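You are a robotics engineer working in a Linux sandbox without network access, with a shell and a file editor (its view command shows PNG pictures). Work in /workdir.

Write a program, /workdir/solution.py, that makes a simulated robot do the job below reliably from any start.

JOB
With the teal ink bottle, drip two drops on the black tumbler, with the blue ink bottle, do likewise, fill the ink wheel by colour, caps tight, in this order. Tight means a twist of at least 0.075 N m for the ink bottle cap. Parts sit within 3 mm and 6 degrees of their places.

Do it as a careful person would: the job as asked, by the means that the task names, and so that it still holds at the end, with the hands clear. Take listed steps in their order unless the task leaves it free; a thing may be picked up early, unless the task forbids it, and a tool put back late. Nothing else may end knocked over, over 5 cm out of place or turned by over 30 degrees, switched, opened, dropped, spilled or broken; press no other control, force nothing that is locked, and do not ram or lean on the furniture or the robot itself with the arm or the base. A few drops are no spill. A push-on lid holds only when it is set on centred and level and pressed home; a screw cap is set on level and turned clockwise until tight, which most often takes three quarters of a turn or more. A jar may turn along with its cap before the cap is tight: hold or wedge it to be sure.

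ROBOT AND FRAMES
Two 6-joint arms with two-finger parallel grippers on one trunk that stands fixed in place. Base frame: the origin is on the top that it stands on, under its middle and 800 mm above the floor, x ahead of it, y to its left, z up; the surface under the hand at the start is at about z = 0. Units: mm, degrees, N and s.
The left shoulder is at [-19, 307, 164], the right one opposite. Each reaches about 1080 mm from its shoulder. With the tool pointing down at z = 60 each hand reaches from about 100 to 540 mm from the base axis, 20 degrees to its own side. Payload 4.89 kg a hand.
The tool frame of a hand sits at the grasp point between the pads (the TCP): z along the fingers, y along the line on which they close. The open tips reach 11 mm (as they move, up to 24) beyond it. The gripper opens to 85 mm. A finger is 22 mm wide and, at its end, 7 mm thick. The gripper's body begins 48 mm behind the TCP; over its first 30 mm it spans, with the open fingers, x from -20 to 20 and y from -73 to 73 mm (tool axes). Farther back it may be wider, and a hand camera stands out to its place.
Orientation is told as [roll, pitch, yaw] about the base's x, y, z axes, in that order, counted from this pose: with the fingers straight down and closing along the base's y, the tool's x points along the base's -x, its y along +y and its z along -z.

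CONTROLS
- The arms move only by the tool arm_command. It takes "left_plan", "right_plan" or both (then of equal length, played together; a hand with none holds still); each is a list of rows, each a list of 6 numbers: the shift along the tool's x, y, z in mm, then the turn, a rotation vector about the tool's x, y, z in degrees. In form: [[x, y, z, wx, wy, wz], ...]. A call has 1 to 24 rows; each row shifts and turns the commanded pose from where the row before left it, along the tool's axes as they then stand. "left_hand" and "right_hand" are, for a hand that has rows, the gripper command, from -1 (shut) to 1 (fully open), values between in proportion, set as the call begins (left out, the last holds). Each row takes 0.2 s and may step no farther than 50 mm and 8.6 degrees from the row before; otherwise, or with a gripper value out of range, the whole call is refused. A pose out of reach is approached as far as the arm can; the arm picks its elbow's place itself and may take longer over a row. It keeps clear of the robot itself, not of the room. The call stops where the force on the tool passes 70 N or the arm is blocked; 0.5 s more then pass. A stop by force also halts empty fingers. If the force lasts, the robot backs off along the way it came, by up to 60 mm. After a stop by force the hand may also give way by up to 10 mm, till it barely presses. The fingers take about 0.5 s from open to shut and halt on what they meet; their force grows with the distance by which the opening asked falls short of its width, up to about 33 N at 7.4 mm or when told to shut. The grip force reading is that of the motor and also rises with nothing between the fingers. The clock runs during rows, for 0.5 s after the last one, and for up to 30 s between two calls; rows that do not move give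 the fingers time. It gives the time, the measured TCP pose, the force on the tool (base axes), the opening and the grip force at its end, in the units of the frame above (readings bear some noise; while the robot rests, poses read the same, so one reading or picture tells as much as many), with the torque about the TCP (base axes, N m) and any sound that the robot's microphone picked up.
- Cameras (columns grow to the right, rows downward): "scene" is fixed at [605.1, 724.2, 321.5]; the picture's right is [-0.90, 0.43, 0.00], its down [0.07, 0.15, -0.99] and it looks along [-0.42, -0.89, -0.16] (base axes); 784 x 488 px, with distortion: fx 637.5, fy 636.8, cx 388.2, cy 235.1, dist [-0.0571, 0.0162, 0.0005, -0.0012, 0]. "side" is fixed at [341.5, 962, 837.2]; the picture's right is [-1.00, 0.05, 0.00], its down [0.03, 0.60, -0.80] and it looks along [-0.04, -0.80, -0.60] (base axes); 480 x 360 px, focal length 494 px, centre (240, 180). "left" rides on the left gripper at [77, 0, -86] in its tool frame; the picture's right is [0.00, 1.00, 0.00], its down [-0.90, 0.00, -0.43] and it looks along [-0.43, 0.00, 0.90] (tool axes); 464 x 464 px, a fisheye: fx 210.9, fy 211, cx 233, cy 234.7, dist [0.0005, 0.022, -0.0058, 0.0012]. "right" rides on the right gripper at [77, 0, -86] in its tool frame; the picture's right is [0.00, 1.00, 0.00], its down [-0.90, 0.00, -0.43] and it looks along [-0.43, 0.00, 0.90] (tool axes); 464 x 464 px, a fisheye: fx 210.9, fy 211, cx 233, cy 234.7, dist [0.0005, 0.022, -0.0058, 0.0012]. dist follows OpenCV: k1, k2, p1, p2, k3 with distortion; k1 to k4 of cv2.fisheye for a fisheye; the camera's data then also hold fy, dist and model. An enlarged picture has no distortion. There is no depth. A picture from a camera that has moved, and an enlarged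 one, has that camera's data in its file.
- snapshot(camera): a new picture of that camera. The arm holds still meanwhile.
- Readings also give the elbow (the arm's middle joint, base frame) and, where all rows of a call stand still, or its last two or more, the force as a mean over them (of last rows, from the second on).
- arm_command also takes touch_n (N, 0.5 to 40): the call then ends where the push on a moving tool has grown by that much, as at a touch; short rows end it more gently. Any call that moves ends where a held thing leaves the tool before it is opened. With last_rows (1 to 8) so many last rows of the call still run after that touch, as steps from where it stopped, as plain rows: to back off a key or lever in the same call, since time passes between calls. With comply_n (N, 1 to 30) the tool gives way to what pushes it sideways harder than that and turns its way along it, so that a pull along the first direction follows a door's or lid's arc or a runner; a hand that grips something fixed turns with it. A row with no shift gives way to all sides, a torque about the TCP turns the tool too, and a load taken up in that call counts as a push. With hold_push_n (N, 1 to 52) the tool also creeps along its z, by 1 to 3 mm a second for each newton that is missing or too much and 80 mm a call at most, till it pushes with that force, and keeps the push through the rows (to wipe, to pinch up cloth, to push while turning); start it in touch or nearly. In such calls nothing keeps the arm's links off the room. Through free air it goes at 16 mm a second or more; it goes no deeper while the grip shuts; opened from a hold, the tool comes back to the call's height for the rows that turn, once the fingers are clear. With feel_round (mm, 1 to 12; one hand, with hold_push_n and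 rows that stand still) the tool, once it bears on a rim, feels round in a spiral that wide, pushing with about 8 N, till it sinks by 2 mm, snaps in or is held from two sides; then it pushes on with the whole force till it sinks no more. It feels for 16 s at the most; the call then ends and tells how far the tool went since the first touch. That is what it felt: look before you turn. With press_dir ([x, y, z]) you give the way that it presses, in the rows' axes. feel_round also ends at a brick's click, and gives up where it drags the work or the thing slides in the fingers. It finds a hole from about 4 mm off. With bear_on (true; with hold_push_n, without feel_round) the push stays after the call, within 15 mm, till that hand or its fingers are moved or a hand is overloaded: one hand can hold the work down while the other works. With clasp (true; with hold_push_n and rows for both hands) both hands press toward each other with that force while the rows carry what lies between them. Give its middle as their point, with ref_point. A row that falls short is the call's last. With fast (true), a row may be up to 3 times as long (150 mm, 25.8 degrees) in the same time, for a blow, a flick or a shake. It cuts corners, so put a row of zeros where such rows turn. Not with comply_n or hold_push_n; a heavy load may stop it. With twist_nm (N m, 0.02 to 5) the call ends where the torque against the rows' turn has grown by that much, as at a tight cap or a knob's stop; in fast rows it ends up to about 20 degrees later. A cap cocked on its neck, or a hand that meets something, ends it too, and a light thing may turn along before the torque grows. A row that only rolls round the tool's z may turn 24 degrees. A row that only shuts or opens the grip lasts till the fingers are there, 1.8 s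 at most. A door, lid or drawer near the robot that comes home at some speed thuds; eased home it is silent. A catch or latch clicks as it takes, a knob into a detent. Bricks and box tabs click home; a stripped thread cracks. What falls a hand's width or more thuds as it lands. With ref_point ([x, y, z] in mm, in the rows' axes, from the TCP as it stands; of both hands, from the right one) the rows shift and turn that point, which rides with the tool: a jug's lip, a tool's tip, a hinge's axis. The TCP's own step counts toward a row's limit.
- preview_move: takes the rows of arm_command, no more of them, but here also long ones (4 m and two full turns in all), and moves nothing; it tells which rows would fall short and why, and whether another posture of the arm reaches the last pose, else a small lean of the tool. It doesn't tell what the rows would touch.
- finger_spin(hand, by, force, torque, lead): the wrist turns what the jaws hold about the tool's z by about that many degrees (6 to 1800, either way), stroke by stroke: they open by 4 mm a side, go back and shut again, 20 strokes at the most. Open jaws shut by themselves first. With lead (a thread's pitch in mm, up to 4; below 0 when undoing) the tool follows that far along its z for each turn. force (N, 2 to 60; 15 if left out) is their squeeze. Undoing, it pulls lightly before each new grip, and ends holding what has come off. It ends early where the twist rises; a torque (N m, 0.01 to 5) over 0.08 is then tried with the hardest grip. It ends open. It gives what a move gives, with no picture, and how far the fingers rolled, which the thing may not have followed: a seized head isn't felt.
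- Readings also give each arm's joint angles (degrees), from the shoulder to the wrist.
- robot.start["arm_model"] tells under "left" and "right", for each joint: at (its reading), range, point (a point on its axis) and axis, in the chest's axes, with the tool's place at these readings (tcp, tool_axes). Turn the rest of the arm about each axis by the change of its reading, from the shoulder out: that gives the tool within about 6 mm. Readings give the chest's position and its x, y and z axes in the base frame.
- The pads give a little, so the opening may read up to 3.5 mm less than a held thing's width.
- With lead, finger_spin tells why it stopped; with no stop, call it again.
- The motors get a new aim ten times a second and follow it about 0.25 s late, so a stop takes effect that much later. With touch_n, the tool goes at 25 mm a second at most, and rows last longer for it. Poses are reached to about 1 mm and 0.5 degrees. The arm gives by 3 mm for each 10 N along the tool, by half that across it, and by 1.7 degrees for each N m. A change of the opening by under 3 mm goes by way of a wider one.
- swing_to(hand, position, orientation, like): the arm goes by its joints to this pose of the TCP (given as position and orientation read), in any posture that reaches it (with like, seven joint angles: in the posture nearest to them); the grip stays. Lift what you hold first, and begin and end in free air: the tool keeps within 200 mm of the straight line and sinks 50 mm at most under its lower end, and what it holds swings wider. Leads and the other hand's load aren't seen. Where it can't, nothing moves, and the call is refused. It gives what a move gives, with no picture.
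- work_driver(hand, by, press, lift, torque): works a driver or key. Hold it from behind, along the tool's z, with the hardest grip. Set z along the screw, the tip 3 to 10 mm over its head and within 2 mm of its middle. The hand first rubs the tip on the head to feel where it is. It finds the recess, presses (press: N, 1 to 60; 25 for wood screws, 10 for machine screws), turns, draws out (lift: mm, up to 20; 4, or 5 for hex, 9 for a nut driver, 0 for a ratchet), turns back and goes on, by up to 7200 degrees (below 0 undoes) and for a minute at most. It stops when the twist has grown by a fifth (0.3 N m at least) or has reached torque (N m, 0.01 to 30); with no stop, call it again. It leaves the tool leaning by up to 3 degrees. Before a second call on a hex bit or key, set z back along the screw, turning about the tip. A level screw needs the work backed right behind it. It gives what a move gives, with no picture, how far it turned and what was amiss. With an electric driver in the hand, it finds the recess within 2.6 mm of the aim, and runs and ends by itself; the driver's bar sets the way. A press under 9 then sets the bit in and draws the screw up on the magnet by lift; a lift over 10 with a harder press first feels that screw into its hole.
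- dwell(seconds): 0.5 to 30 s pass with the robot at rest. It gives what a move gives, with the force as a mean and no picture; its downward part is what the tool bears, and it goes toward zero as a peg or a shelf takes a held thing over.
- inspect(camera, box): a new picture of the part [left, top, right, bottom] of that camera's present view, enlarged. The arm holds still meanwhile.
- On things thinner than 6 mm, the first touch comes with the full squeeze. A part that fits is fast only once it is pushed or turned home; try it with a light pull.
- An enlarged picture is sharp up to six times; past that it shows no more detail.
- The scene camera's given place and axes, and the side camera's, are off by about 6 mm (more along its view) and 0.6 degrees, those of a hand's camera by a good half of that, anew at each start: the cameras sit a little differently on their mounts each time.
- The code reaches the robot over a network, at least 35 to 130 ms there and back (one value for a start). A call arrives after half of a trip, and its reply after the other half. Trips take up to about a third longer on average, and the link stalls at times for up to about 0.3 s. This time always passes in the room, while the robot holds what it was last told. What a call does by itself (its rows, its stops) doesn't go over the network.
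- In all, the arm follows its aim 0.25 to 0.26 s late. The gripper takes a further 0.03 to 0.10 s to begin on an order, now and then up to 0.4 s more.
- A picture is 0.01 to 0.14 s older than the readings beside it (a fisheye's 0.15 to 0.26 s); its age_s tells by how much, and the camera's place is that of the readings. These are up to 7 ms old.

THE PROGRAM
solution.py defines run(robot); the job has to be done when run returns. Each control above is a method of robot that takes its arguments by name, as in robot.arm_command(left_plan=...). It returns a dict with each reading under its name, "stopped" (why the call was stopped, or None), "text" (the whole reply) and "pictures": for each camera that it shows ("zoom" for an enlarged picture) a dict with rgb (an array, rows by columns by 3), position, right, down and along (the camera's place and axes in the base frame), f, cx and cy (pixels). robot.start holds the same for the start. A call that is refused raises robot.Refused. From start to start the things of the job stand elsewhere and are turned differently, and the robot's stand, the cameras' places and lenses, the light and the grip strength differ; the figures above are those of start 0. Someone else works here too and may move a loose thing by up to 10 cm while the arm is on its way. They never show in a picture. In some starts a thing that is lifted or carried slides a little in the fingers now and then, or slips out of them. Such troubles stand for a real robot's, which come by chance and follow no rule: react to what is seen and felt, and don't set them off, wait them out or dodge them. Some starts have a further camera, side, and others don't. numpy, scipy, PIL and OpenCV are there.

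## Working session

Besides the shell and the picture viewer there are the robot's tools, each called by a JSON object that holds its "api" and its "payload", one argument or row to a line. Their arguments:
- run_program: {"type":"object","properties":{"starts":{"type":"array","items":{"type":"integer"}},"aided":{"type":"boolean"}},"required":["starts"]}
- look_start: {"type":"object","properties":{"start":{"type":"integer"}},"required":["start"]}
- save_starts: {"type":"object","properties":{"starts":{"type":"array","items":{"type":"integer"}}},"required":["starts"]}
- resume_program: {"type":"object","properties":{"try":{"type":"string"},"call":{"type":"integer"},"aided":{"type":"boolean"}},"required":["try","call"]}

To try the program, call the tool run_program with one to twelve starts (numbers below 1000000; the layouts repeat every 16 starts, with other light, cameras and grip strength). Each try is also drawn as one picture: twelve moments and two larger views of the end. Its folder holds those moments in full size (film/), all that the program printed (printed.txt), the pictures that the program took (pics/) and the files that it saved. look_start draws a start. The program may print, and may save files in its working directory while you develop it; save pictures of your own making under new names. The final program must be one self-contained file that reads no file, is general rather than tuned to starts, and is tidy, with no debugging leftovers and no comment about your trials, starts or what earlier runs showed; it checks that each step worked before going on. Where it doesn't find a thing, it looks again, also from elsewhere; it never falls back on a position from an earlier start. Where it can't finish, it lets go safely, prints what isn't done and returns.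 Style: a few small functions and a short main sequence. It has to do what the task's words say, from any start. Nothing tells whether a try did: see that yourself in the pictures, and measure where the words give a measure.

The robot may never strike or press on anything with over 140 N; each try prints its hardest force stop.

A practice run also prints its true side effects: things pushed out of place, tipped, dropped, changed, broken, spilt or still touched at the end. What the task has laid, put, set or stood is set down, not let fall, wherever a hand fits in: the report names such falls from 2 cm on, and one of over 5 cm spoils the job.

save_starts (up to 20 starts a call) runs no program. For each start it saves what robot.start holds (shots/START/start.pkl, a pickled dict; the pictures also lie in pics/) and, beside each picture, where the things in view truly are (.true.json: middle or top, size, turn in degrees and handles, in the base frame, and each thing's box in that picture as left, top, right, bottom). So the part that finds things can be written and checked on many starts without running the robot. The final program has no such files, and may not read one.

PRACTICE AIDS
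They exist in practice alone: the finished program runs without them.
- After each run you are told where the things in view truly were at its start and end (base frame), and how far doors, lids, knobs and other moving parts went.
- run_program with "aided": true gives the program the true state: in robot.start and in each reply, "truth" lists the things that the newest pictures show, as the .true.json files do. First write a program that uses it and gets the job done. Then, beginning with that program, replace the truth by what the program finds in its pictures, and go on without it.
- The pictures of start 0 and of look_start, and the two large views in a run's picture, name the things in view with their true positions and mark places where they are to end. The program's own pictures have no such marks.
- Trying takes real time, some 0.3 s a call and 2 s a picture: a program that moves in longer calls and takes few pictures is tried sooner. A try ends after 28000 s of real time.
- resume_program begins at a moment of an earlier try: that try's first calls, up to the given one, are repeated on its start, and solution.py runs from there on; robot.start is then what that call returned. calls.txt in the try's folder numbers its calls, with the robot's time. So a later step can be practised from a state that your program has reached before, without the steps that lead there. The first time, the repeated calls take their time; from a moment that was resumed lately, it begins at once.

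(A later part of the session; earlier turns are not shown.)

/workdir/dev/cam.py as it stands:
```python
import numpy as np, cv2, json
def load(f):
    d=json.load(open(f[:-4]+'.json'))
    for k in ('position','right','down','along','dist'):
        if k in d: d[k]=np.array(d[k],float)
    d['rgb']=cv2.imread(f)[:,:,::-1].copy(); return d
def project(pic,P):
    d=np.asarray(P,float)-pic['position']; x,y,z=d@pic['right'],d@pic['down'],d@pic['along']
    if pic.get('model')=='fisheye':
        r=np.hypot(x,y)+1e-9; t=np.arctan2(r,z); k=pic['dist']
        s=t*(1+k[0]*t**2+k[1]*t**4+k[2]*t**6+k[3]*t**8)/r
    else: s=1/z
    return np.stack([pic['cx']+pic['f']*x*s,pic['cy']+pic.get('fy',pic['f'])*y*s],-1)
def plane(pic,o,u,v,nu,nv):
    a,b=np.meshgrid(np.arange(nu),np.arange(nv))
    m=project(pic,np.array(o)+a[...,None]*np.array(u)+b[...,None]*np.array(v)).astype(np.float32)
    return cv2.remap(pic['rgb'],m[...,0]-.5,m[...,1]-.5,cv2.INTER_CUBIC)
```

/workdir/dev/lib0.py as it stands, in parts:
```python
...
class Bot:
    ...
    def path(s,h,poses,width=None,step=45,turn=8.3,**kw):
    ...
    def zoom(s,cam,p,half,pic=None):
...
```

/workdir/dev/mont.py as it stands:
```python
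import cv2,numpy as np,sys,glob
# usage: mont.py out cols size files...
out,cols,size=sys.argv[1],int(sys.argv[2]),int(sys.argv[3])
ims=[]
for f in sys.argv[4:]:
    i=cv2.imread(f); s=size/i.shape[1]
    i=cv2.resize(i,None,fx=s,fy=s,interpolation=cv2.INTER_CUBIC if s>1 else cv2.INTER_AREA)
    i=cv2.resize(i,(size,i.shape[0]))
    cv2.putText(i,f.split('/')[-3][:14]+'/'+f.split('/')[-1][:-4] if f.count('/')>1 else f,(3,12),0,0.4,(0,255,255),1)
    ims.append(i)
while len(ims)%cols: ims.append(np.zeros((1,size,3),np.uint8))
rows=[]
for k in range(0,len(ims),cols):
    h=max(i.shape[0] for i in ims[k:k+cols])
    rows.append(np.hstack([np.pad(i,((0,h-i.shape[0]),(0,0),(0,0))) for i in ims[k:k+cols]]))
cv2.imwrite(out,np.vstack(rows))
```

{"api": "run_program", "payload": {
  "starts": [2,12,16],
  "aided": true
}}

```text
start 2: the program ran to its end; ended at 59 s after 47 calls; force stops 0; side effects: none; picture: runs/018_start2/film.png
truly, at the start (base frame, mm): teal ink bottle middle [223.0, -201.0, 43.0], turned -82.0 degrees; black tumbler middle [350.0, 135.0, 96.0], turned 0.0 degrees; blue ink bottle middle [211.0, -258.0, 43.0], turned -70.0 degrees; red ink bottle middle [275.0, -173.0, 43.0], turned 78.0 degrees; orange ink bottle middle [363.0, -347.0, 43.0], turned -89.0 degrees; yellow ink bottle middle [297.0, -229.0, 43.0], turned -81.0 degrees; green ink bottle middle [283.0, -277.0, 43.0], turned -88.0 degrees; purple ink bottle middle [184.0, -313.0, 43.0], turned -62.0 degrees; pink ink bottle middle [234.0, -380.0, 43.0], turned 95.0 degrees; white ink bottle middle [187.0, -99.0, 43.0], turned -85.0 degrees; ink bottle cap middle [180.0, -166.0, 17.0], turned -101.0 degrees; ink bottle cap middle [162.0, -233.0, 17.0],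 turned -90.0 degrees; ink bottle cap middle [299.0, -397.0, 73.0], turned -106.0 degrees; ink bottle cap middle [234.0, -380.0, 73.0], turned 95.0 degrees; ink bottle cap middle [363.0, -347.0, 73.0], turned -89.0 degrees; turner arm middle [350.0, 245.0, 96.0], turned 0.0 degrees
truly, at the end (base frame, mm): teal ink bottle middle [223.0, -201.0, 43.0], turned -82.0 degrees; black tumbler middle [350.0, 135.0, 96.0], turned 180.0 degrees; blue ink bottle middle [211.0, -258.0, 43.0], turned -70.0 degrees; red ink bottle middle [275.0, -173.0, 43.0], turned 78.0 degrees; orange ink bottle middle [363.0, -347.0, 43.0], turned -89.0 degrees; yellow ink bottle middle [297.0, -229.0, 43.0], turned -81.0 degrees; green ink bottle middle [283.0, -277.0, 43.0], turned -88.0 degrees; purple ink bottle middle [184.0, -313.0, 43.0], turned -62.0 degrees; pink ink bottle middle [234.0, -380.0, 43.0], turned 95.0 degrees; white ink bottle middle [187.0, -99.0, 43.0], turned -85.0 degrees; ink bottle cap middle [180.0, -166.0, 17.0], turned -101.0 degrees; ink bottle cap middle [162.0, -233.0, 17.0], turned -90.0 degrees; ink bottle cap middle [187.0, -99.0, 73.0], turned -85.0 degrees; ink bottle cap middle [275.0, -173.0, 73.0], turned 78.0 degrees; ink bottle cap middle [297.0, -229.0, 73.0], turned -81.0 degrees; ink bottle cap middle [283.0, -277.0, 73.0], turned -88.0 degrees
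left t 1.0 aim [400.   0. 300.] at [399.7, -0.0, 300.3] [0.0, 0.0, 0.0] F [0.4, -0.4, -0.1] M [0.02, 0.02, 0.01] w 85.5 g 0.1 q7 36.6  {}
right t 6.3 aim [ -73.5 -383.2  577.8] at [-73.5, -382.3, 577.8] [0.1, -0.1, 59.9] F [-0.4, 0.7, 0.8] M [-0.03, -0.02, 0.02] w 85.3 g 0.1 q7 0.7  {}
[]
left t 25.4 aim [ 416. -200.  150.] at [416.2, -199.5, 149.9] [0.1, 0.0, -179.0] F [1.3, 0.1, -0.1] M [0.0, -0.02, 0.01] w 85.5 g 0.1 q7 -129.8  {}
left t 28.6 aim [ 416. -200.  230.] at [415.6, -199.8, 230.5] [0.0, 0.0, -89.9] F [-0.3, 0.0, 0.1] M [0.03, -0.03, 0.01] w 85.5 g 0.0 q7 -40.6  {}
left t 31.9 aim [ 416. -200.  150.] at [416.3, -200.5, 149.6] [-0.1, 0.0, -0.1] F [-0.2, -0.4, 0.1] M [0.04, 0.0, 0.02] w 85.5 g 0.1 q7 49.2  {}
left t 35.1 aim [ 416. -200.  150.] at [415.9, -200.3, 149.5] [0.0, 0.1, 90.2] F [-0.5, -0.3, 0.2] M [-0.01, 0.01, -0.01] w 85.5 g 0.1 q7 139.5  {}
pink ink bottle [234.0, -380.0, 43.0] 95.0
orange ink bottle [363.0, -347.0, 43.0] -89.0
purple ink bottle [184.0, -313.0, 43.0] -62.0
green ink bottle [283.0, -277.0, 43.0] -88.0
blue ink bottle [211.0, -258.0, 43.0] -70.0
ink bottle cap [162.0, -233.0, 17.0] -90.0
yellow ink bottle [297.0, -229.0, 43.0] -81.0
teal ink bottle [223.0, -201.0, 43.0] -82.0
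red ink bottle [275.0, -173.0, 43.0] 78.0
ink bottle cap [180.0, -166.0, 17.0] -101.0
white ink bottle [187.0, -99.0, 43.0] -85.0

start 12: the program ran to its end; ended at 63 s after 48 calls; force stops 0; side effects: none; picture: runs/018_start12/film.png
truly, at the start (base frame, mm): teal ink bottle middle [215.0, -200.0, 43.0], turned -72.0 degrees; black tumbler middle [350.0, 135.0, 96.0], turned 0.0 degrees; blue ink bottle middle [206.0, -254.0, 43.0], turned -70.0 degrees; red ink bottle middle [297.0, -142.0, 43.0], turned -142.0 degrees; orange ink bottle middle [274.0, -198.0, 43.0], turned -85.0 degrees; yellow ink bottle middle [345.0, -324.0, 43.0], turned -14.0 degrees; green ink bottle middle [290.0, -264.0, 43.0], turned -96.0 degrees; purple ink bottle middle [207.0, -316.0, 43.0], turned -89.0 degrees; pink ink bottle middle [238.0, -409.0, 13.0], turned -93.0 degrees; white ink bottle middle [232.0, -142.0, 43.0], turned -84.0 degrees; ink bottle cap middle [167.0, -173.0, 17.0], turned -91.0 degrees; ink bottle cap middle [157.0, -229.0, 17.0], turned -90.0 degrees; ink bottle cap middle [345.0, -324.0, 73.0], turned -14.0 degrees; lid middle [535.0, -180.0, 83.0], turned -65.0 degrees; dial middle [550.0, -120.0, 48.0], turned to 0.0 degrees (shut 0.0, open 355.0); heat gun switch middle [368.0, -563.0, 49.0], slid to 0.0 (shut 0.0, open 16.0)
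truly, at the end (base frame, mm): teal ink bottle middle [215.0, -200.0, 43.0], turned -72.0 degrees; black tumbler middle [350.0, 135.0, 96.0], turned 179.0 degrees; blue ink bottle middle [206.0, -254.0, 43.0], turned -70.0 degrees; red ink bottle middle [297.0, -142.0, 43.0], turned -142.0 degrees; orange ink bottle middle [274.0, -198.0, 43.0], turned -85.0 degrees; yellow ink bottle middle [345.0, -324.0, 43.0], turned -14.0 degrees; green ink bottle middle [290.0, -264.0, 43.0], turned -96.0 degrees; purple ink bottle middle [207.0, -316.0, 43.0], turned -89.0 degrees; pink ink bottle middle [238.0, -409.0, 13.0], turned -93.0 degrees; white ink bottle middle [232.0, -142.0, 43.0], turned -84.0 degrees; ink bottle cap middle [167.0, -173.0, 17.0], turned -91.0 degrees; ink bottle cap middle [157.0, -229.0, 17.0], turned -90.0 degrees; ink bottle cap middle [232.0, -142.0, 73.0], turned -84.0 degrees; ink bottle cap middle [297.0, -142.0, 73.0], turned -142.0 degrees; ink bottle cap middle [274.0, -198.0, 73.0], turned -85.0 degrees; ink bottle cap middle [290.0, -264.0, 73.0], turned -96.0 degrees
truly, parts that move: dial turns from 0 (shut) to 355 (open) degrees: 0 at the start, 0 to 0 on the way, 0 at the end; heat gun switch slides from 0 (shut) to 16 (open) mm: 0 at the start, 0 to 0 on the way, 0 at the end
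left t 1.2 aim [400.   0. 300.] at [400.5, 0.5, 300.4] [-0.2, -0.1, 0.0] F [0.5, -0.2, -0.4] M [-0.01, 0.01, 0.0] w 85.2 g 0.0 q7 36.6  {}
right t 8.5 aim [ -73.5 -383.2  577.8] at [-74.4, -383.1, 577.2] [0.0, 0.0, 59.7] F [1.2, 0.4, 0.0] M [0.0, 0.02, -0.01] w 85.5 g 0.0 q7 -0.4  {}
[]
left t 28.2 aim [ 416. -200.  150.] at [416.1, -200.8, 150.5] [0.2, -0.2, -178.8] F [-0.5, -0.1, 0.1] M [-0.06, -0.01, 0.0] w 85.2 g 0.1 q7 -129.5  {}
left t 31.5 aim [ 416. -200.  230.] at [415.9, -201.2, 229.5] [0.2, 0.3, -90.0] F [0.4, -0.3, 0.1] M [-0.03, 0.0, 0.03] w 85.2 g 0.0 q7 -40.5  {}
left t 34.8 aim [ 416. -200.  150.] at [416.1, -200.7, 150.0] [0.2, 0.2, -0.2] F [-0.7, 0.2, 0.0] M [-0.01, 0.05, 0.0] w 85.2 g 0.1 q7 49.1  {}
left t 38.1 aim [ 416. -200.  150.] at [416.2, -200.4, 150.4] [-0.1, 0.1, 89.8] F [-0.4, 0.1, 0.2] M [0.02, 0.03, -0.01] w 85.2 g 0.0 q7 139.1  {}
pink ink bottle [238.0, -409.0, 13.0] -93.0
yellow ink bottle [345.0, -324.0, 43.0] -14.0
purple ink bottle [207.0, -316.0, 43.0] -89.0
green ink bottle [290.0, -264.0, 43.0] -96.0
blue ink bottle [206.0, -254.0, 43.0] -70.0
ink bottle cap [157.0, -229.0, 17.0] -90.0
teal ink bottle [215.0, -200.0, 43.0] -72.0
orange ink bottle [274.0, -198.0, 43.0] -85.0
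ink bottle cap [167.0, -173.0, 17.0] -91.0
red ink bottle [297.0, -142.0, 43.0] -142.0
white ink bottle [232.0, -142.0, 43.0] -84.0

start 16: the program ran to its end; ended at 61 s after 48 calls; force stops 0; side effects: none; picture: runs/018_start16/film.png
truly, at the start (base frame, mm): teal ink bottle middle [211.0, -151.0, 43.0], turned -71.0 degrees; black tumbler middle [350.0, 185.0, 96.0], turned 0.0 degrees; blue ink bottle middle [211.0, -208.0, 43.0], turned -70.0 degrees; red ink bottle middle [246.0, -96.0, 43.0], turned -132.0 degrees; orange ink bottle middle [275.0, -162.0, 43.0], turned -58.0 degrees; yellow ink bottle middle [385.0, -276.0, 43.0], turned -60.0 degrees; green ink bottle middle [269.0, -225.0, 43.0], turned -76.0 degrees; purple ink bottle middle [206.0, -267.0, 43.0], turned -97.0 degrees; pink ink bottle middle [209.0, -364.0, 43.0], turned -131.0 degrees; white ink bottle middle [179.0, -63.0, 43.0], turned -83.0 degrees; ink bottle cap middle [162.0, -125.0, 17.0], turned -90.0 degrees; ink bottle cap middle [162.0, -183.0, 17.0], turned -90.0 degrees; lid middle [535.0, -130.0, 83.0], turned -65.0 degrees; dial middle [550.0, -70.0, 48.0], turned to 0.0 degrees (shut 0.0, open 355.0); heat gun switch middle [368.0, -513.0, 49.0], slid to 0.0 (shut 0.0, open 16.0); glitter jar middle [535.0, -130.0, 43.0], turned -65.0 degrees
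truly, at the end (base frame, mm): teal ink bottle middle [211.0, -151.0, 43.0], turned -71.0 degrees; black tumbler middle [350.0, 185.0, 96.0], turned 180.0 degrees; blue ink bottle middle [211.0, -208.0, 43.0], turned -70.0 degrees; red ink bottle middle [246.0, -96.0, 43.0], turned -132.0 degrees; orange ink bottle middle [275.0, -162.0, 43.0], turned -58.0 degrees; yellow ink bottle middle [385.0, -276.0, 43.0], turned -60.0 degrees; green ink bottle middle [269.0, -225.0, 43.0], turned -76.0 degrees; purple ink bottle middle [206.0, -267.0, 43.0], turned -97.0 degrees; pink ink bottle middle [209.0, -364.0, 43.0], turned -131.0 degrees; white ink bottle middle [179.0, -63.0, 43.0], turned -83.0 degrees; ink bottle cap middle [162.0, -125.0, 17.0], turned -90.0 degrees; ink bottle cap middle [162.0, -183.0, 17.0], turned -90.0 degrees; ink bottle cap middle [179.0, -63.0, 73.0], turned -83.0 degrees; ink bottle cap middle [246.0, -96.0, 73.0], turned -132.0 degrees; ink bottle cap middle [275.0, -162.0, 73.0], turned -58.0 degrees; ink bottle cap middle [269.0, -225.0, 73.0], turned -76.0 degrees
truly, parts that move: dial turns from 0 (shut) to 355 (open) degrees: 0 at the start, 0 to 0 on the way, 0 at the end; heat gun switch slides from 0 (shut) to 16 (open) mm: 0 at the start, 0 to 0 on the way, 0 at the end; alcohol spray bottle trigger turns from 0 (shut) to 20 (open) degrees: -0 at the start, -0 to -0 on the way, -0 at the end
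left t 1.0 aim [400.   0. 300.] at [400.9, -0.4, 299.1] [0.0, -0.2, 0.0] F [0.0, -0.3, 0.0] M [-0.02, 0.02, 0.05] w 85.2 g 0.0 q7 36.7  {}
right t 8.3 aim [ -73.5 -383.2  577.8] at [-70.7, -382.9, 579.9] [0.0, 0.1, 60.0] F [0.1, -1.2, 0.5] M [0.07, 0.04, -0.06] w 85.1 g 0.1 q7 3.7  {}
[]
left t 27.4 aim [ 416. -150.  150.] at [415.5, -149.6, 148.1] [0.1, -0.1, -179.0] F [0.3, -0.3, 0.4] M [-0.01, -0.02, 0.02] w 85.2 g 0.1 q7 -132.5  {}
left t 30.7 aim [ 416. -150.  230.] at [416.1, -149.8, 231.0] [0.0, -0.2, -90.1] F [-0.1, -0.1, 0.4] M [0.01, -0.01, 0.0] w 85.2 g 0.0 q7 -43.6  {}
left t 34.0 aim [ 416. -150.  150.] at [416.0, -149.4, 148.7] [0.0, 0.0, 0.0] F [-0.5, -0.2, 0.0] M [-0.02, 0.01, 0.0] w 85.2 g 0.1 q7 46.5  {}
left t 37.2 aim [ 416. -150.  150.] at [414.8, -150.1, 149.6] [0.2, -0.1, 90.0] F [-0.6, -0.6, -0.2] M [0.04, 0.0, 0.02] w 85.2 g 0.1 q7 136.5  {}
pink ink bottle [209.0, -364.0, 43.0] -131.0
yellow ink bottle [385.0, -276.0, 43.0] -60.0
purple ink bottle [206.0, -267.0, 43.0] -97.0
green ink bottle [269.0, -225.0, 43.0] -76.0
blue ink bottle [211.0, -208.0, 43.0] -70.0
ink bottle cap [162.0, -183.0, 17.0] -90.0
orange ink bottle [275.0, -162.0, 43.0] -58.0
teal ink bottle [211.0, -151.0, 43.0] -71.0
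ink bottle cap [162.0, -125.0, 17.0] -90.0
red ink bottle [246.0, -96.0, 43.0] -132.0
white ink bottle [179.0, -63.0, 43.0] -83.0
```

```bash
cd /workdir; ls runs | tail -3; ls runs/$(ls runs | tail -1) runs/$(ls runs | tail -1)/pics
```

```text
018_start12
018_start16
018_start2
runs/018_start2:
calls.txt
film
film.png
pics
printed.txt
solution.py
truth.json

runs/018_start2/pics:
000_left.json
000_left.png
000_right.json
000_right.png
000_scene.json
000_scene.png
000_side.json
000_side.png
005_left.json
005_left.png
007_left.json
007_left.png
010_left.json
010_left.png
014_left.json
014_left.png
016_left.json
016_left.png
018_left.json
018_left.png
021_zoom.json
021_zoom.png
023_zoom.json
023_zoom.png
026_zoom.json
026_zoom.png
028_zoom.json
028_zoom.png
033_zoom.json
033_zoom.png
036_zoom.json
036_zoom.png
038_zoom.json
038_zoom.png
040_zoom.json
040_zoom.png
043_zoom.json
043_zoom.png
045_zoom.json
045_zoom.png
047_zoom.json
047_zoom.png
049_zoom.json
049_zoom.png
052_zoom.json
052_zoom.png
054_zoom.json
054_zoom.png
056_zoom.json
056_zoom.png
```

```bash
cd /workdir; python3 dev/mont.py view/a.png 3 620 $(ls runs/018_start12/pics/*left.png | grep -v /000_); python3 dev/mont.py view/b.png 4 464 $(ls runs/018_start12/pics/*zoom.png)
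```

```text
(no output)
```

View /workdir/view/a.png

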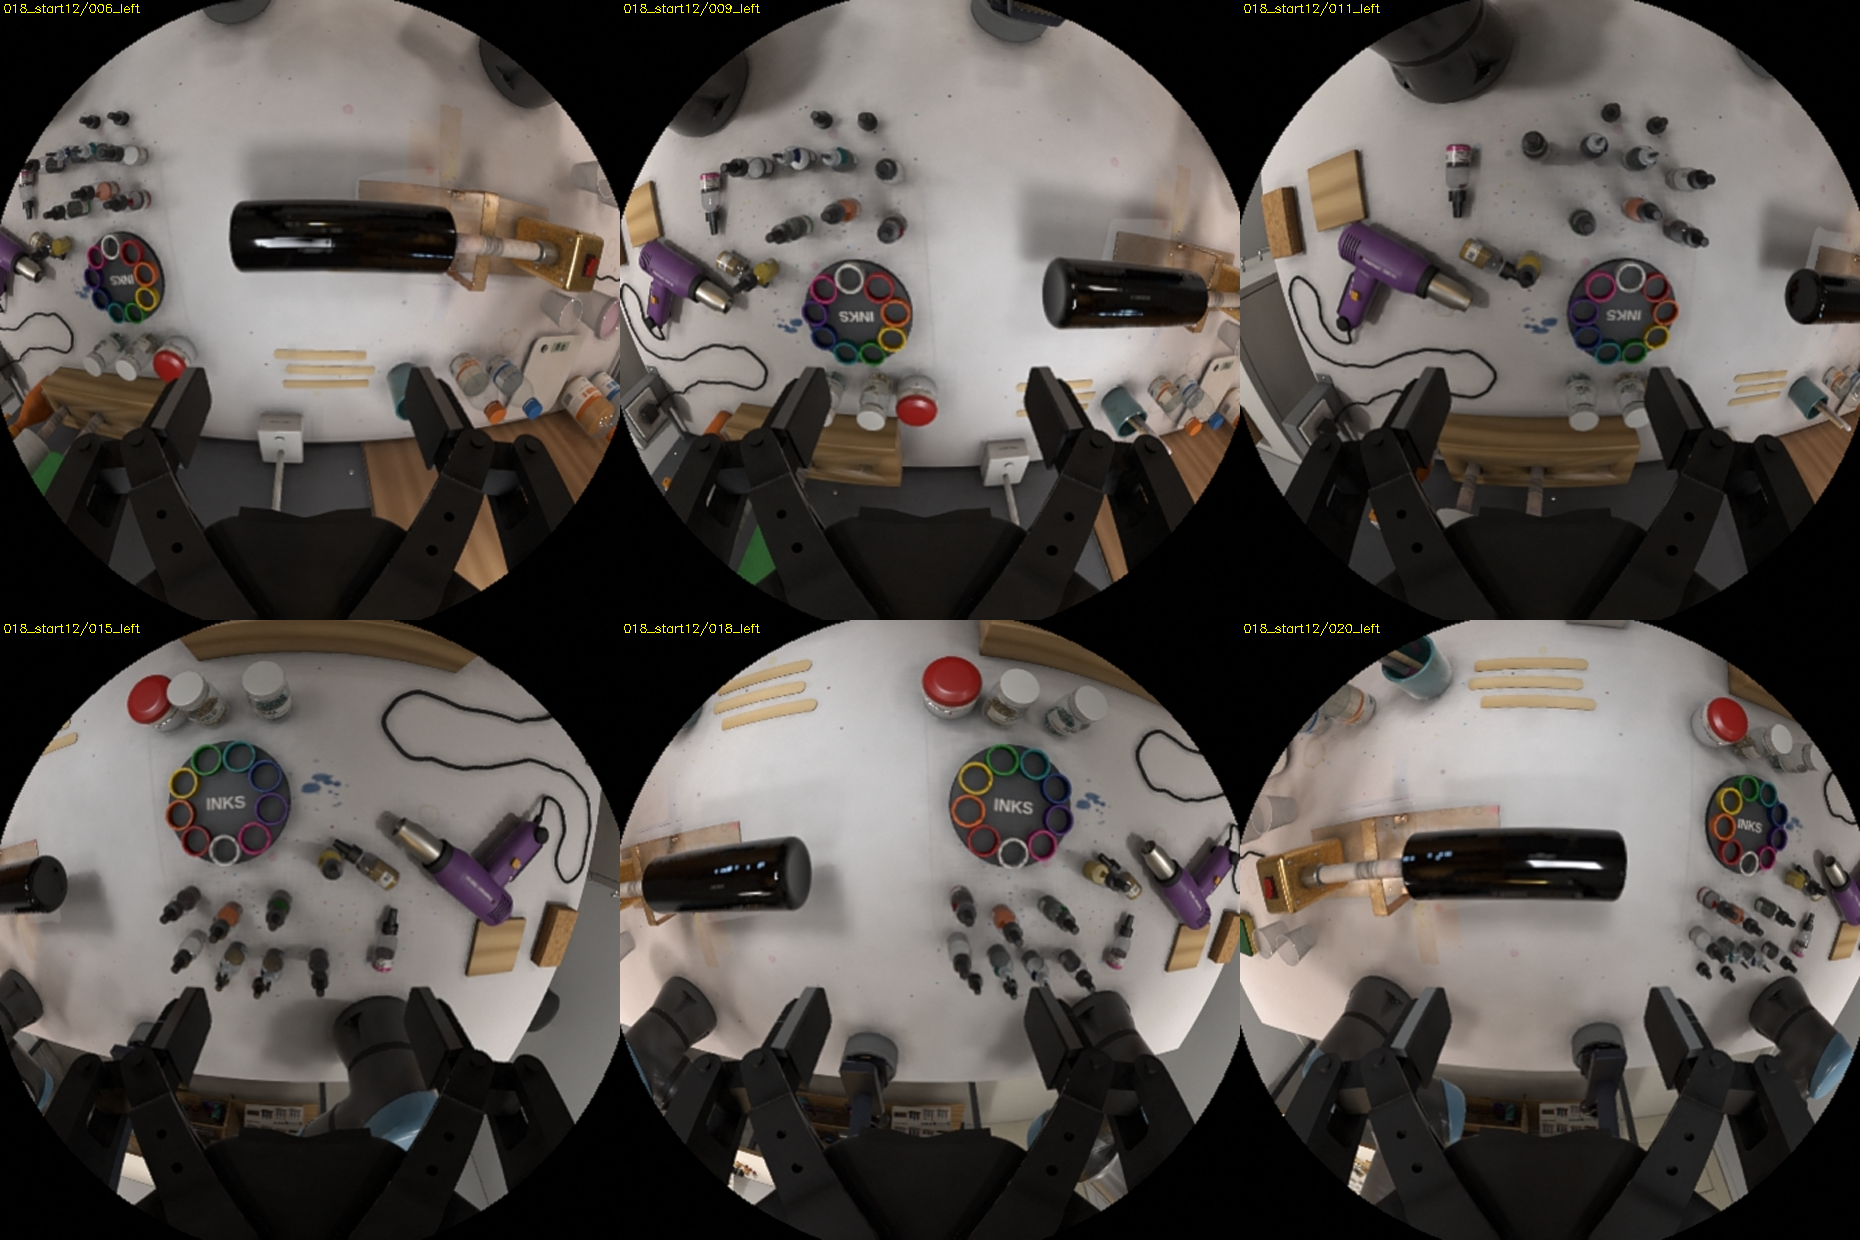

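View /workdir/view/b.png

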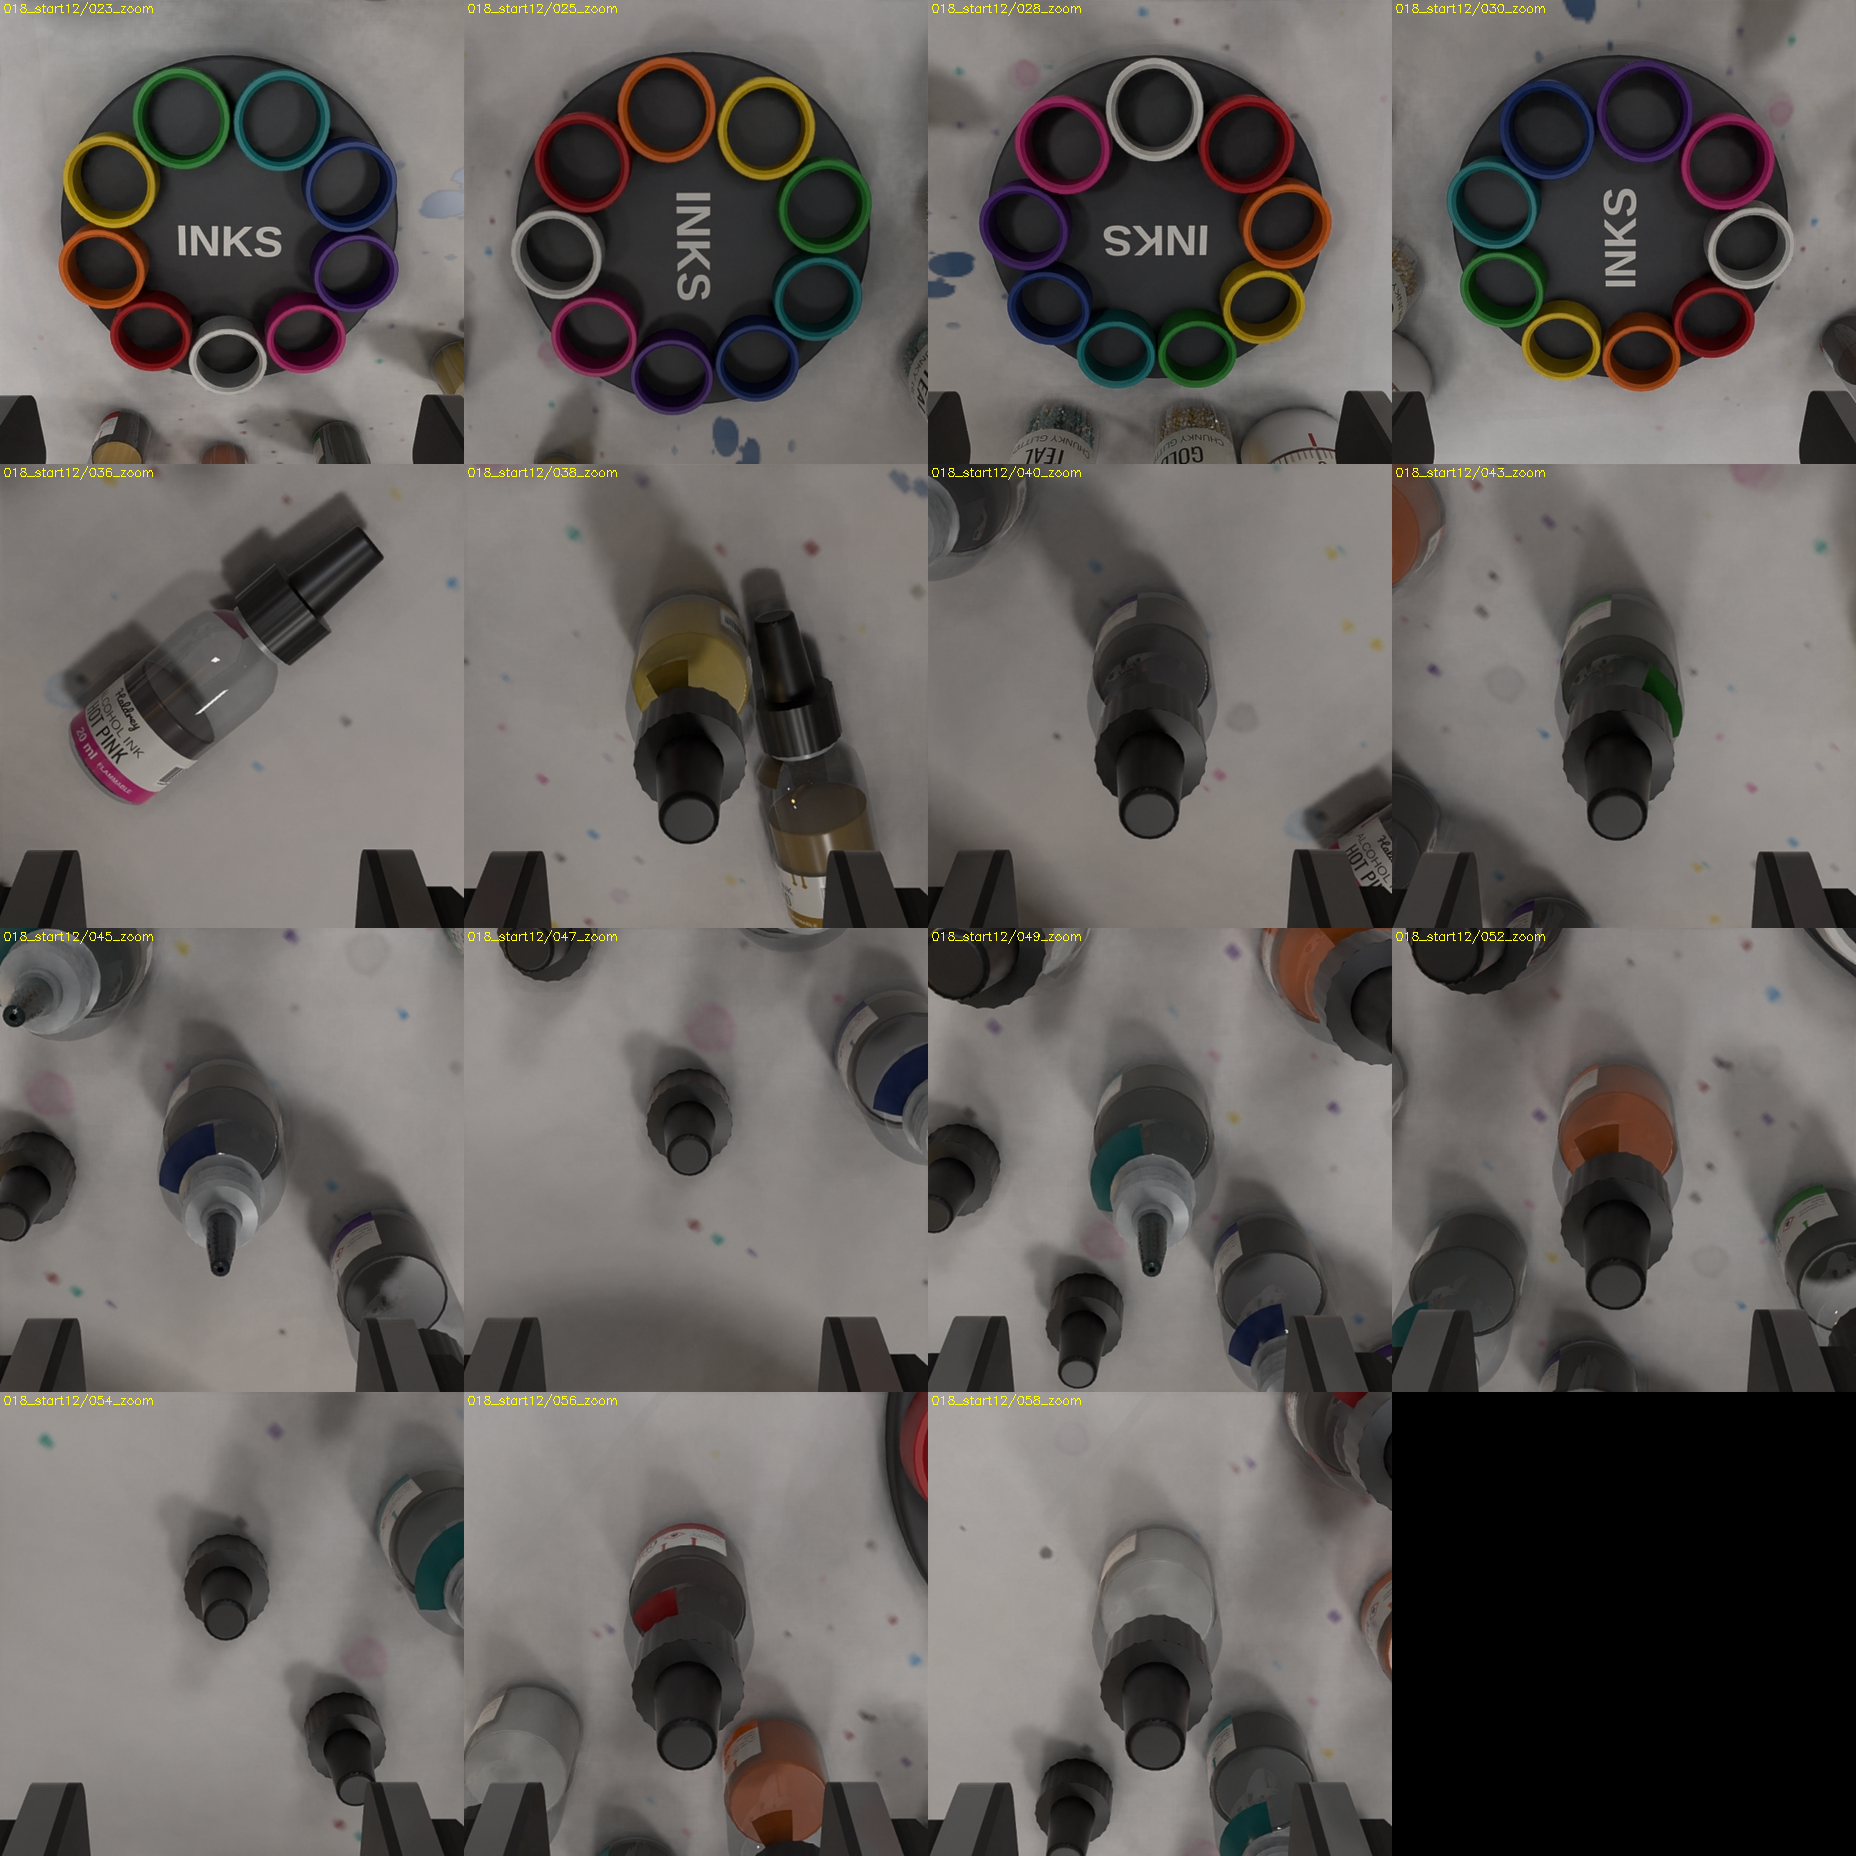

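```bash
cd /workdir; cat runs/018_start12/pics/023_zoom.json; echo; cat runs/018_start12/pics/011_left.json; echo; cat > dev/cal.py <<'EOF'
import sys,glob,itertools,numpy as np,cv2
sys.path.insert(0,'dev')
from cam import load
from scipy.optimize import least_squares
from scipy.spatial.transform import Rotation as Rot
def rays(pic,uv):
    x=(uv[:,0]+.5-pic['cx'])/pic['f']; y=(uv[:,1]+.5-pic['cy'])/pic.get('fy',pic['f'])
    if pic.get('model')=='fisheye':
        r=np.hypot(x,y); t=r.copy(); k=pic['dist']
        for _ in range(10): t=r/(1+k[0]*t**2+k[1]*t**4+k[2]*t**6+k[3]*t**8)
        d=np.c_[x/r*np.sin(t),y/r*np.sin(t),np.cos(t)]
    else: d=np.c_[x,y,np.ones_like(x)]
    return d/np.linalg.norm(d,axis=1)[:,None]
def calibrate(pics,plane=False):
    sift=cv2.SIFT_create(contrastThreshold=0.01)
    F=[sift.detectAndCompute(cv2.cvtColor(p['rgb'],cv2.COLOR_RGB2GRAY),None) for p in pics]
    pairs=[]
    for i,j in itertools.combinations(range(len(pics)),2):
        m=[a for a,b in cv2.BFMatcher().knnMatch(F[i][1],F[j][1],k=2) if a.distance<0.75*b.distance]
        if m: pairs.append((i,j,rays(pics[i],np.array([F[i][0][a.queryIdx].pt for a in m])),rays(pics[j],np.array([F[j][0][a.trainIdx].pt for a in m]))))
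    A=[np.array([p['right'],p['down'],p['along']]).T for p in pics]
    def gaps(x):
        R=Rot.from_rotvec(x[3:],degrees=True).as_matrix(); out=[];P=[]
        for i,j,a,b in pairs:
            ci=pics[i]['position']+A[i]@x[:3]; cj=pics[j]['position']+A[j]@x[:3]
            a=a@(A[i]@R).T; b=b@(A[j]@R).T
            n=np.cross(a,b); nn=np.linalg.norm(n,axis=1)+1e-9
            out.append(n@(cj-ci)/nn)
            P.append(ci+a*(np.einsum('ij,ij->i',np.cross(cj-ci,b),n)/nn**2)[:,None])
        return np.concatenate(out),np.concatenate(P)
    x=np.zeros(6)
    for s in (3,1,.3):
        g,P=gaps(x); ok=(abs(g)<s*6)&(P[:,2]>-20)&(P[:,2]<120)
        r=least_squares(lambda x:np.r_[gaps(x)[0][ok],s*0.5*x/[4,4,6,.4,.4,.4]],x,loss='cauchy',f_scale=s*.6); x=r.x
    g,P=gaps(x); ok=abs(g)<.6
    h=np.histogram(P[ok,2],np.arange(-10.25,30,.5))
    print(len(g),ok.sum(),'med',np.median(abs(g[ok])).round(3),x.round(2),'sd',(np.sqrt(np.diag(np.linalg.inv(r.jac.T@r.jac)))*1.5*np.median(abs(g[ok]))).round(2),'z',np.median(P[ok&(abs(P[:,2])<7),2]).round(2))
    return x
for d in sys.argv[1:]:
    print(d)
    Z=[load(f) for f in sorted(glob.glob(d+'/pics/*zoom.png'))]
    L=[load(f) for f in sorted(glob.glob(d+'/pics/*left.png'))[1:]]
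    for pics in (Z[:4],L,L+Z[:4]):
        x=calibrate(pics)
        A=np.array([[0,1,0],[-.903,0,-.43],[-.43,0,.903]]).T
        for t in ([0,0,50],[0,0,130]):
            d=A.T@(np.array(t)-[77,0,-86]); c=[77,0,-86]+A@x[:3]; d=A@Rot.from_rotvec(x[3:],degrees=True).as_matrix()@d
            print('      ',(c+d-t).round(2),end='')
        print()
EOF
python3 dev/cal.py runs/018_*
```

```text
{"position": [494.1, -198.2, 235.8], "right": [0.0225, -0.9998, 0.003], "down": [-0.9015, -0.019, 0.4323], "along": [-0.4322, -0.0124, -0.9017], "f": 499.8, "cx": 236.5, "cy": 293.9, "age_s": 0.219}
{"position": [254.7, -300.4, 355.3], "right": [-0.0013, 1.0, 0.0009], "down": [0.9023, 0.0008, 0.4311], "along": [0.4311, 0.0014, -0.9023], "f": 210.9, "cx": 233.0, "cy": 234.7, "fy": 211.0, "dist": [0.0005, 0.022, -0.0058, 0.0012], "model": "fisheye", "age_s": 0.202}
runs/018_start12
443 198 med 0.076 [ 1.63  5.45 -6.82  0.58 -0.08  0.89] sd [0.87 1.44 2.98 0.04 0.28 0.61] z nan
       [-0.64  1.26 -7.69]       [ 0.16  1.71 -7.67]
1328 154 med 0.236 [ 2.36  2.3   2.32  0.75 -0.08  0.16] sd [ 0.17  6.78 14.15  0.05  0.02  0.03] z 5.28
       [-1.31  2.1   2.14]       [-0.26  2.09  2.16]
2912 428 med 0.182 [ 1.64  2.52 -0.35  0.59  0.01  0.19] sd [0.07 2.3  4.77 0.03 0.01 0.02] z 5.87
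       [-0.74  1.63 -0.56]       [ 0.09  1.76 -0.54]
runs/018_start16
401 190 med 0.058 [-0.96  3.68  1.08 -0.19 -0.09  0.05] sd [0.3  1.57 3.29 0.03 0.1  0.21] z 3.67
       [-4.27 -1.21 -0.82]       [-4.54 -1.29 -0.8 ]
1113 139 med 0.196 [-0.54  3.51  3.79  0.02 -0.08 -0.33] sd [ 0.14  7.58 15.89  0.05  0.02  0.02] z 0.34
       [-4.77 -0.7   1.98]       [-4.75 -1.01  2.01]
2114 385 med 0.135 [-1.110e+00 -1.292e+01  3.687e+01 -7.000e-02 -1.000e-02 -3.000e-01] sd [5.000e-02 6.480e+00 1.373e+01 3.000e-02 1.000e-02 1.000e-02] z -0.61
       [-4.38 -1.09 38.79]       [-4.48 -1.28 38.82]
runs/018_start2
500 241 med 0.131 [-1.08 -5.86  0.58  0.02 -0.12 -0.33] sd [1.19 3.85 7.88 0.07 0.36 0.74] z 1.0
       [ 5.07 -1.34  3.12]       [ 5.1  -1.69  3.14]
1302 115 med 0.245 [-0.12 -2.81 -4.07  0.16 -0.22 -0.24] sd [ 0.17  9.21 19.34  0.07  0.02  0.03] z -4.91
       [ 4.64 -0.67 -2.22]       [ 4.85 -1.09 -2.19]
2812 432 med 0.168 [-1.3  -3.84 -2.75  0.1  -0.08 -0.23] sd [6.000e-02 5.360e+00 1.121e+01 3.000e-02 1.000e-02 2.000e-02] z 4.83
       [ 4.85 -1.48 -0.66]       [ 4.99 -1.72 -0.63]
numpy/_core/fromnumeric.py:3860: RuntimeWarning: Mean of empty slice.
  return _methods._mean(a, axis=axis, dtype=dtype,
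numpy/_core/_methods.py:144: RuntimeWarning: invalid value encountered in scalar divide
  ret = ret.dtype.type(ret / rcount)
```

```bash
cd /workdir; cat > dev/cal2.py <<'EOF'
import sys,glob,itertools,numpy as np,cv2,pickle
sys.path.insert(0,'dev')
from cam import load,project,plane
from scipy.optimize import least_squares
from scipy.spatial.transform import Rotation as Rot
def fix(p,x):
    A=np.array([p['right'],p['down'],p['along']]).T
    B=A@Rot.from_rotvec(x[3:6],degrees=True).as_matrix()
    return dict(p,position=p['position']+A@x[:3],right=B[:,0],down=B[:,1],along=B[:,2])
def AX(p): return np.array([p['right'],p['down'],p['along']]).T
def hit(p,d,z):
    d=d@AX(p).T; return p['position']+d*((z-p['position'][2])/d[:,2])[:,None]
def calibrate(pics):
    x=np.zeros(6); sift=cv2.SIFT_create(contrastThreshold=0.008)
    o=np.array([100,-480,0.]);st=.4
    F=[]
    for p in pics:
        im=plane(p,o,[st,0,0],[0,st,0],1100,1250)
        k,d=sift.detectAndCompute(im.min(2),cv2.erode((im.max(2)>0).astype(np.uint8),np.ones((15,15))))
        P=o+np.c_[(np.array([a.pt for a in k])-.25)*st,np.zeros(len(k))]
        F.append((P,d,(P-p['position'])@AX(p)))
    pairs=[]
    for i,j in itertools.combinations(range(len(pics)),2):
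        m=[(a.queryIdx,a.trainIdx) for a,b in cv2.BFMatcher().knnMatch(F[i][1],F[j][1],k=2) if a.distance<0.85*b.distance and np.linalg.norm(F[i][0][a.queryIdx]-F[j][0][a.trainIdx])<20]
        if m: m=np.array(m); pairs.append((i,j,F[i][2][m[:,0]],F[j][2][m[:,1]]))
    def gaps(x):
        Q=[fix(p,x) for p in pics]
        return np.concatenate([(hit(Q[i],a,0)-hit(Q[j],b,0))[:,:2] for i,j,a,b in pairs])
    for s in (4,1.5,.5,.2):
        ok=np.linalg.norm(gaps(x),axis=1)<5*s
        r=least_squares(lambda x:gaps(x)[ok].ravel(),x,loss='cauchy',f_scale=s); x=r.x
    g=gaps(x)[ok]
    print(len(ok),ok.sum(),np.median(abs(g)).round(3),x.round(2),(np.sqrt(np.diag(np.linalg.inv(r.jac.T@r.jac)))*1.5*np.median(abs(g))).round(3))
    return x
def eff(x):
    A=np.array([[0,1,0],[-.903,0,-.43],[-.43,0,.903]]).T;out=[]
    for t in ([0,0,50],[0,0,160]):
        d=A.T@(np.array(t)-[77,0,-86]); c=[77,0,-86]+A@x[:3]; d=A@Rot.from_rotvec(x[3:6],degrees=True).as_matrix()@d
        out+=list((c+d*(t[2]-c[2])/d[2])[:2])
    return np.round(out,2)
if __name__=='__main__':
  for d in sys.argv[1:]:
    print(d)
    Z=[load(f) for f in sorted(glob.glob(d+'/pics/*zoom.png'))]
    L=[load(f) for f in sorted(glob.glob(d+'/pics/*left.png'))[1:]]
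    for pics in (L,Z[:4],Z):
        x=calibrate(pics); print('    ',eff(x))
    np.save(d+'/mount.npy',x)
EOF
python3 dev/cal2.py runs/018_*
```

```text
runs/018_start12
760 150 0.26 [ 1.47 -3.6  18.58  0.95  0.11  0.23] [0.18  0.465 0.259 0.077 0.025 0.024]
     [8.18 1.69 5.1  2.05]
491 243 0.069 [ 9.35 -6.08 16.79  0.37 -2.55  6.14] [0.83  0.146 0.745 0.048 0.271 0.583]
     [9.76 2.37 5.87 2.52]
849 390 0.134 [ 0.85 -8.22  5.43 -0.27  0.24  0.1 ] [0.109 0.106 0.101 0.023 0.024 0.023]
     [9.08 1.44 6.52 1.93]
runs/018_start16
519 99 0.252 [ 0.22 -2.04 14.78 -0.11 -0.11 -0.32] [0.291 0.653 0.304 0.106 0.039 0.02 ]
     [ 3.25  0.01 -0.53 -0.42]
457 216 0.031 [ 2.46 -2.34 18.94  0.06 -1.26  2.51] [0.443 0.042 0.301 0.019 0.153 0.314]
     [ 4.47 -0.91 -0.   -1.24]
774 349 0.121 [-1.71 -4.46  3.44 -0.9   0.15 -0.34] [0.111 0.092 0.11  0.021 0.026 0.025]
     [ 2.66 -1.24 -0.04 -1.25]
runs/018_start2
851 158 0.292 [-0.84 -5.96  0.88 -0.03 -0.05 -0.19] [0.326 0.903 0.299 0.14  0.042 0.02 ]
     [ 6.82 -0.93  5.93 -1.18]
549 254 0.088 [-9.98 -5.25  0.96  0.05  2.64 -6.32] [1.514 0.242 0.876 0.053 0.462 0.974]
     [ 6.77 -1.8   6.02 -2.34]
912 399 0.144 [ -0.66  -7.79 -11.11  -0.64  -0.21  -0.21] [0.131 0.119 0.11  0.025 0.027 0.023]
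     [ 5.91 -1.23  6.61 -1.77]
```

```bash
cd /workdir; cat > dev/t1.py <<'EOF'
import sys,glob,numpy as np,cv2
sys.path.insert(0,'dev')
from cam import *
Z=[load(f) for f in sorted(glob.glob('runs/018_start16/pics/*zoom.png'))]
ims=[plane(p,[416-90,-150-90,26],[0,.2,0],[.2,0,0],900,900) for p in Z[2:4]]
a=np.hstack(ims); c=(a.max(2)-a.min(2))*2
cv2.imwrite('view/a.png',np.vstack([a[:,:,::-1],np.dstack([np.hstack([c[:,:900],a.max(2)[:,900:]])]*3)]))
EOF
python3 dev/t1.py
```

```text
(no output)
```

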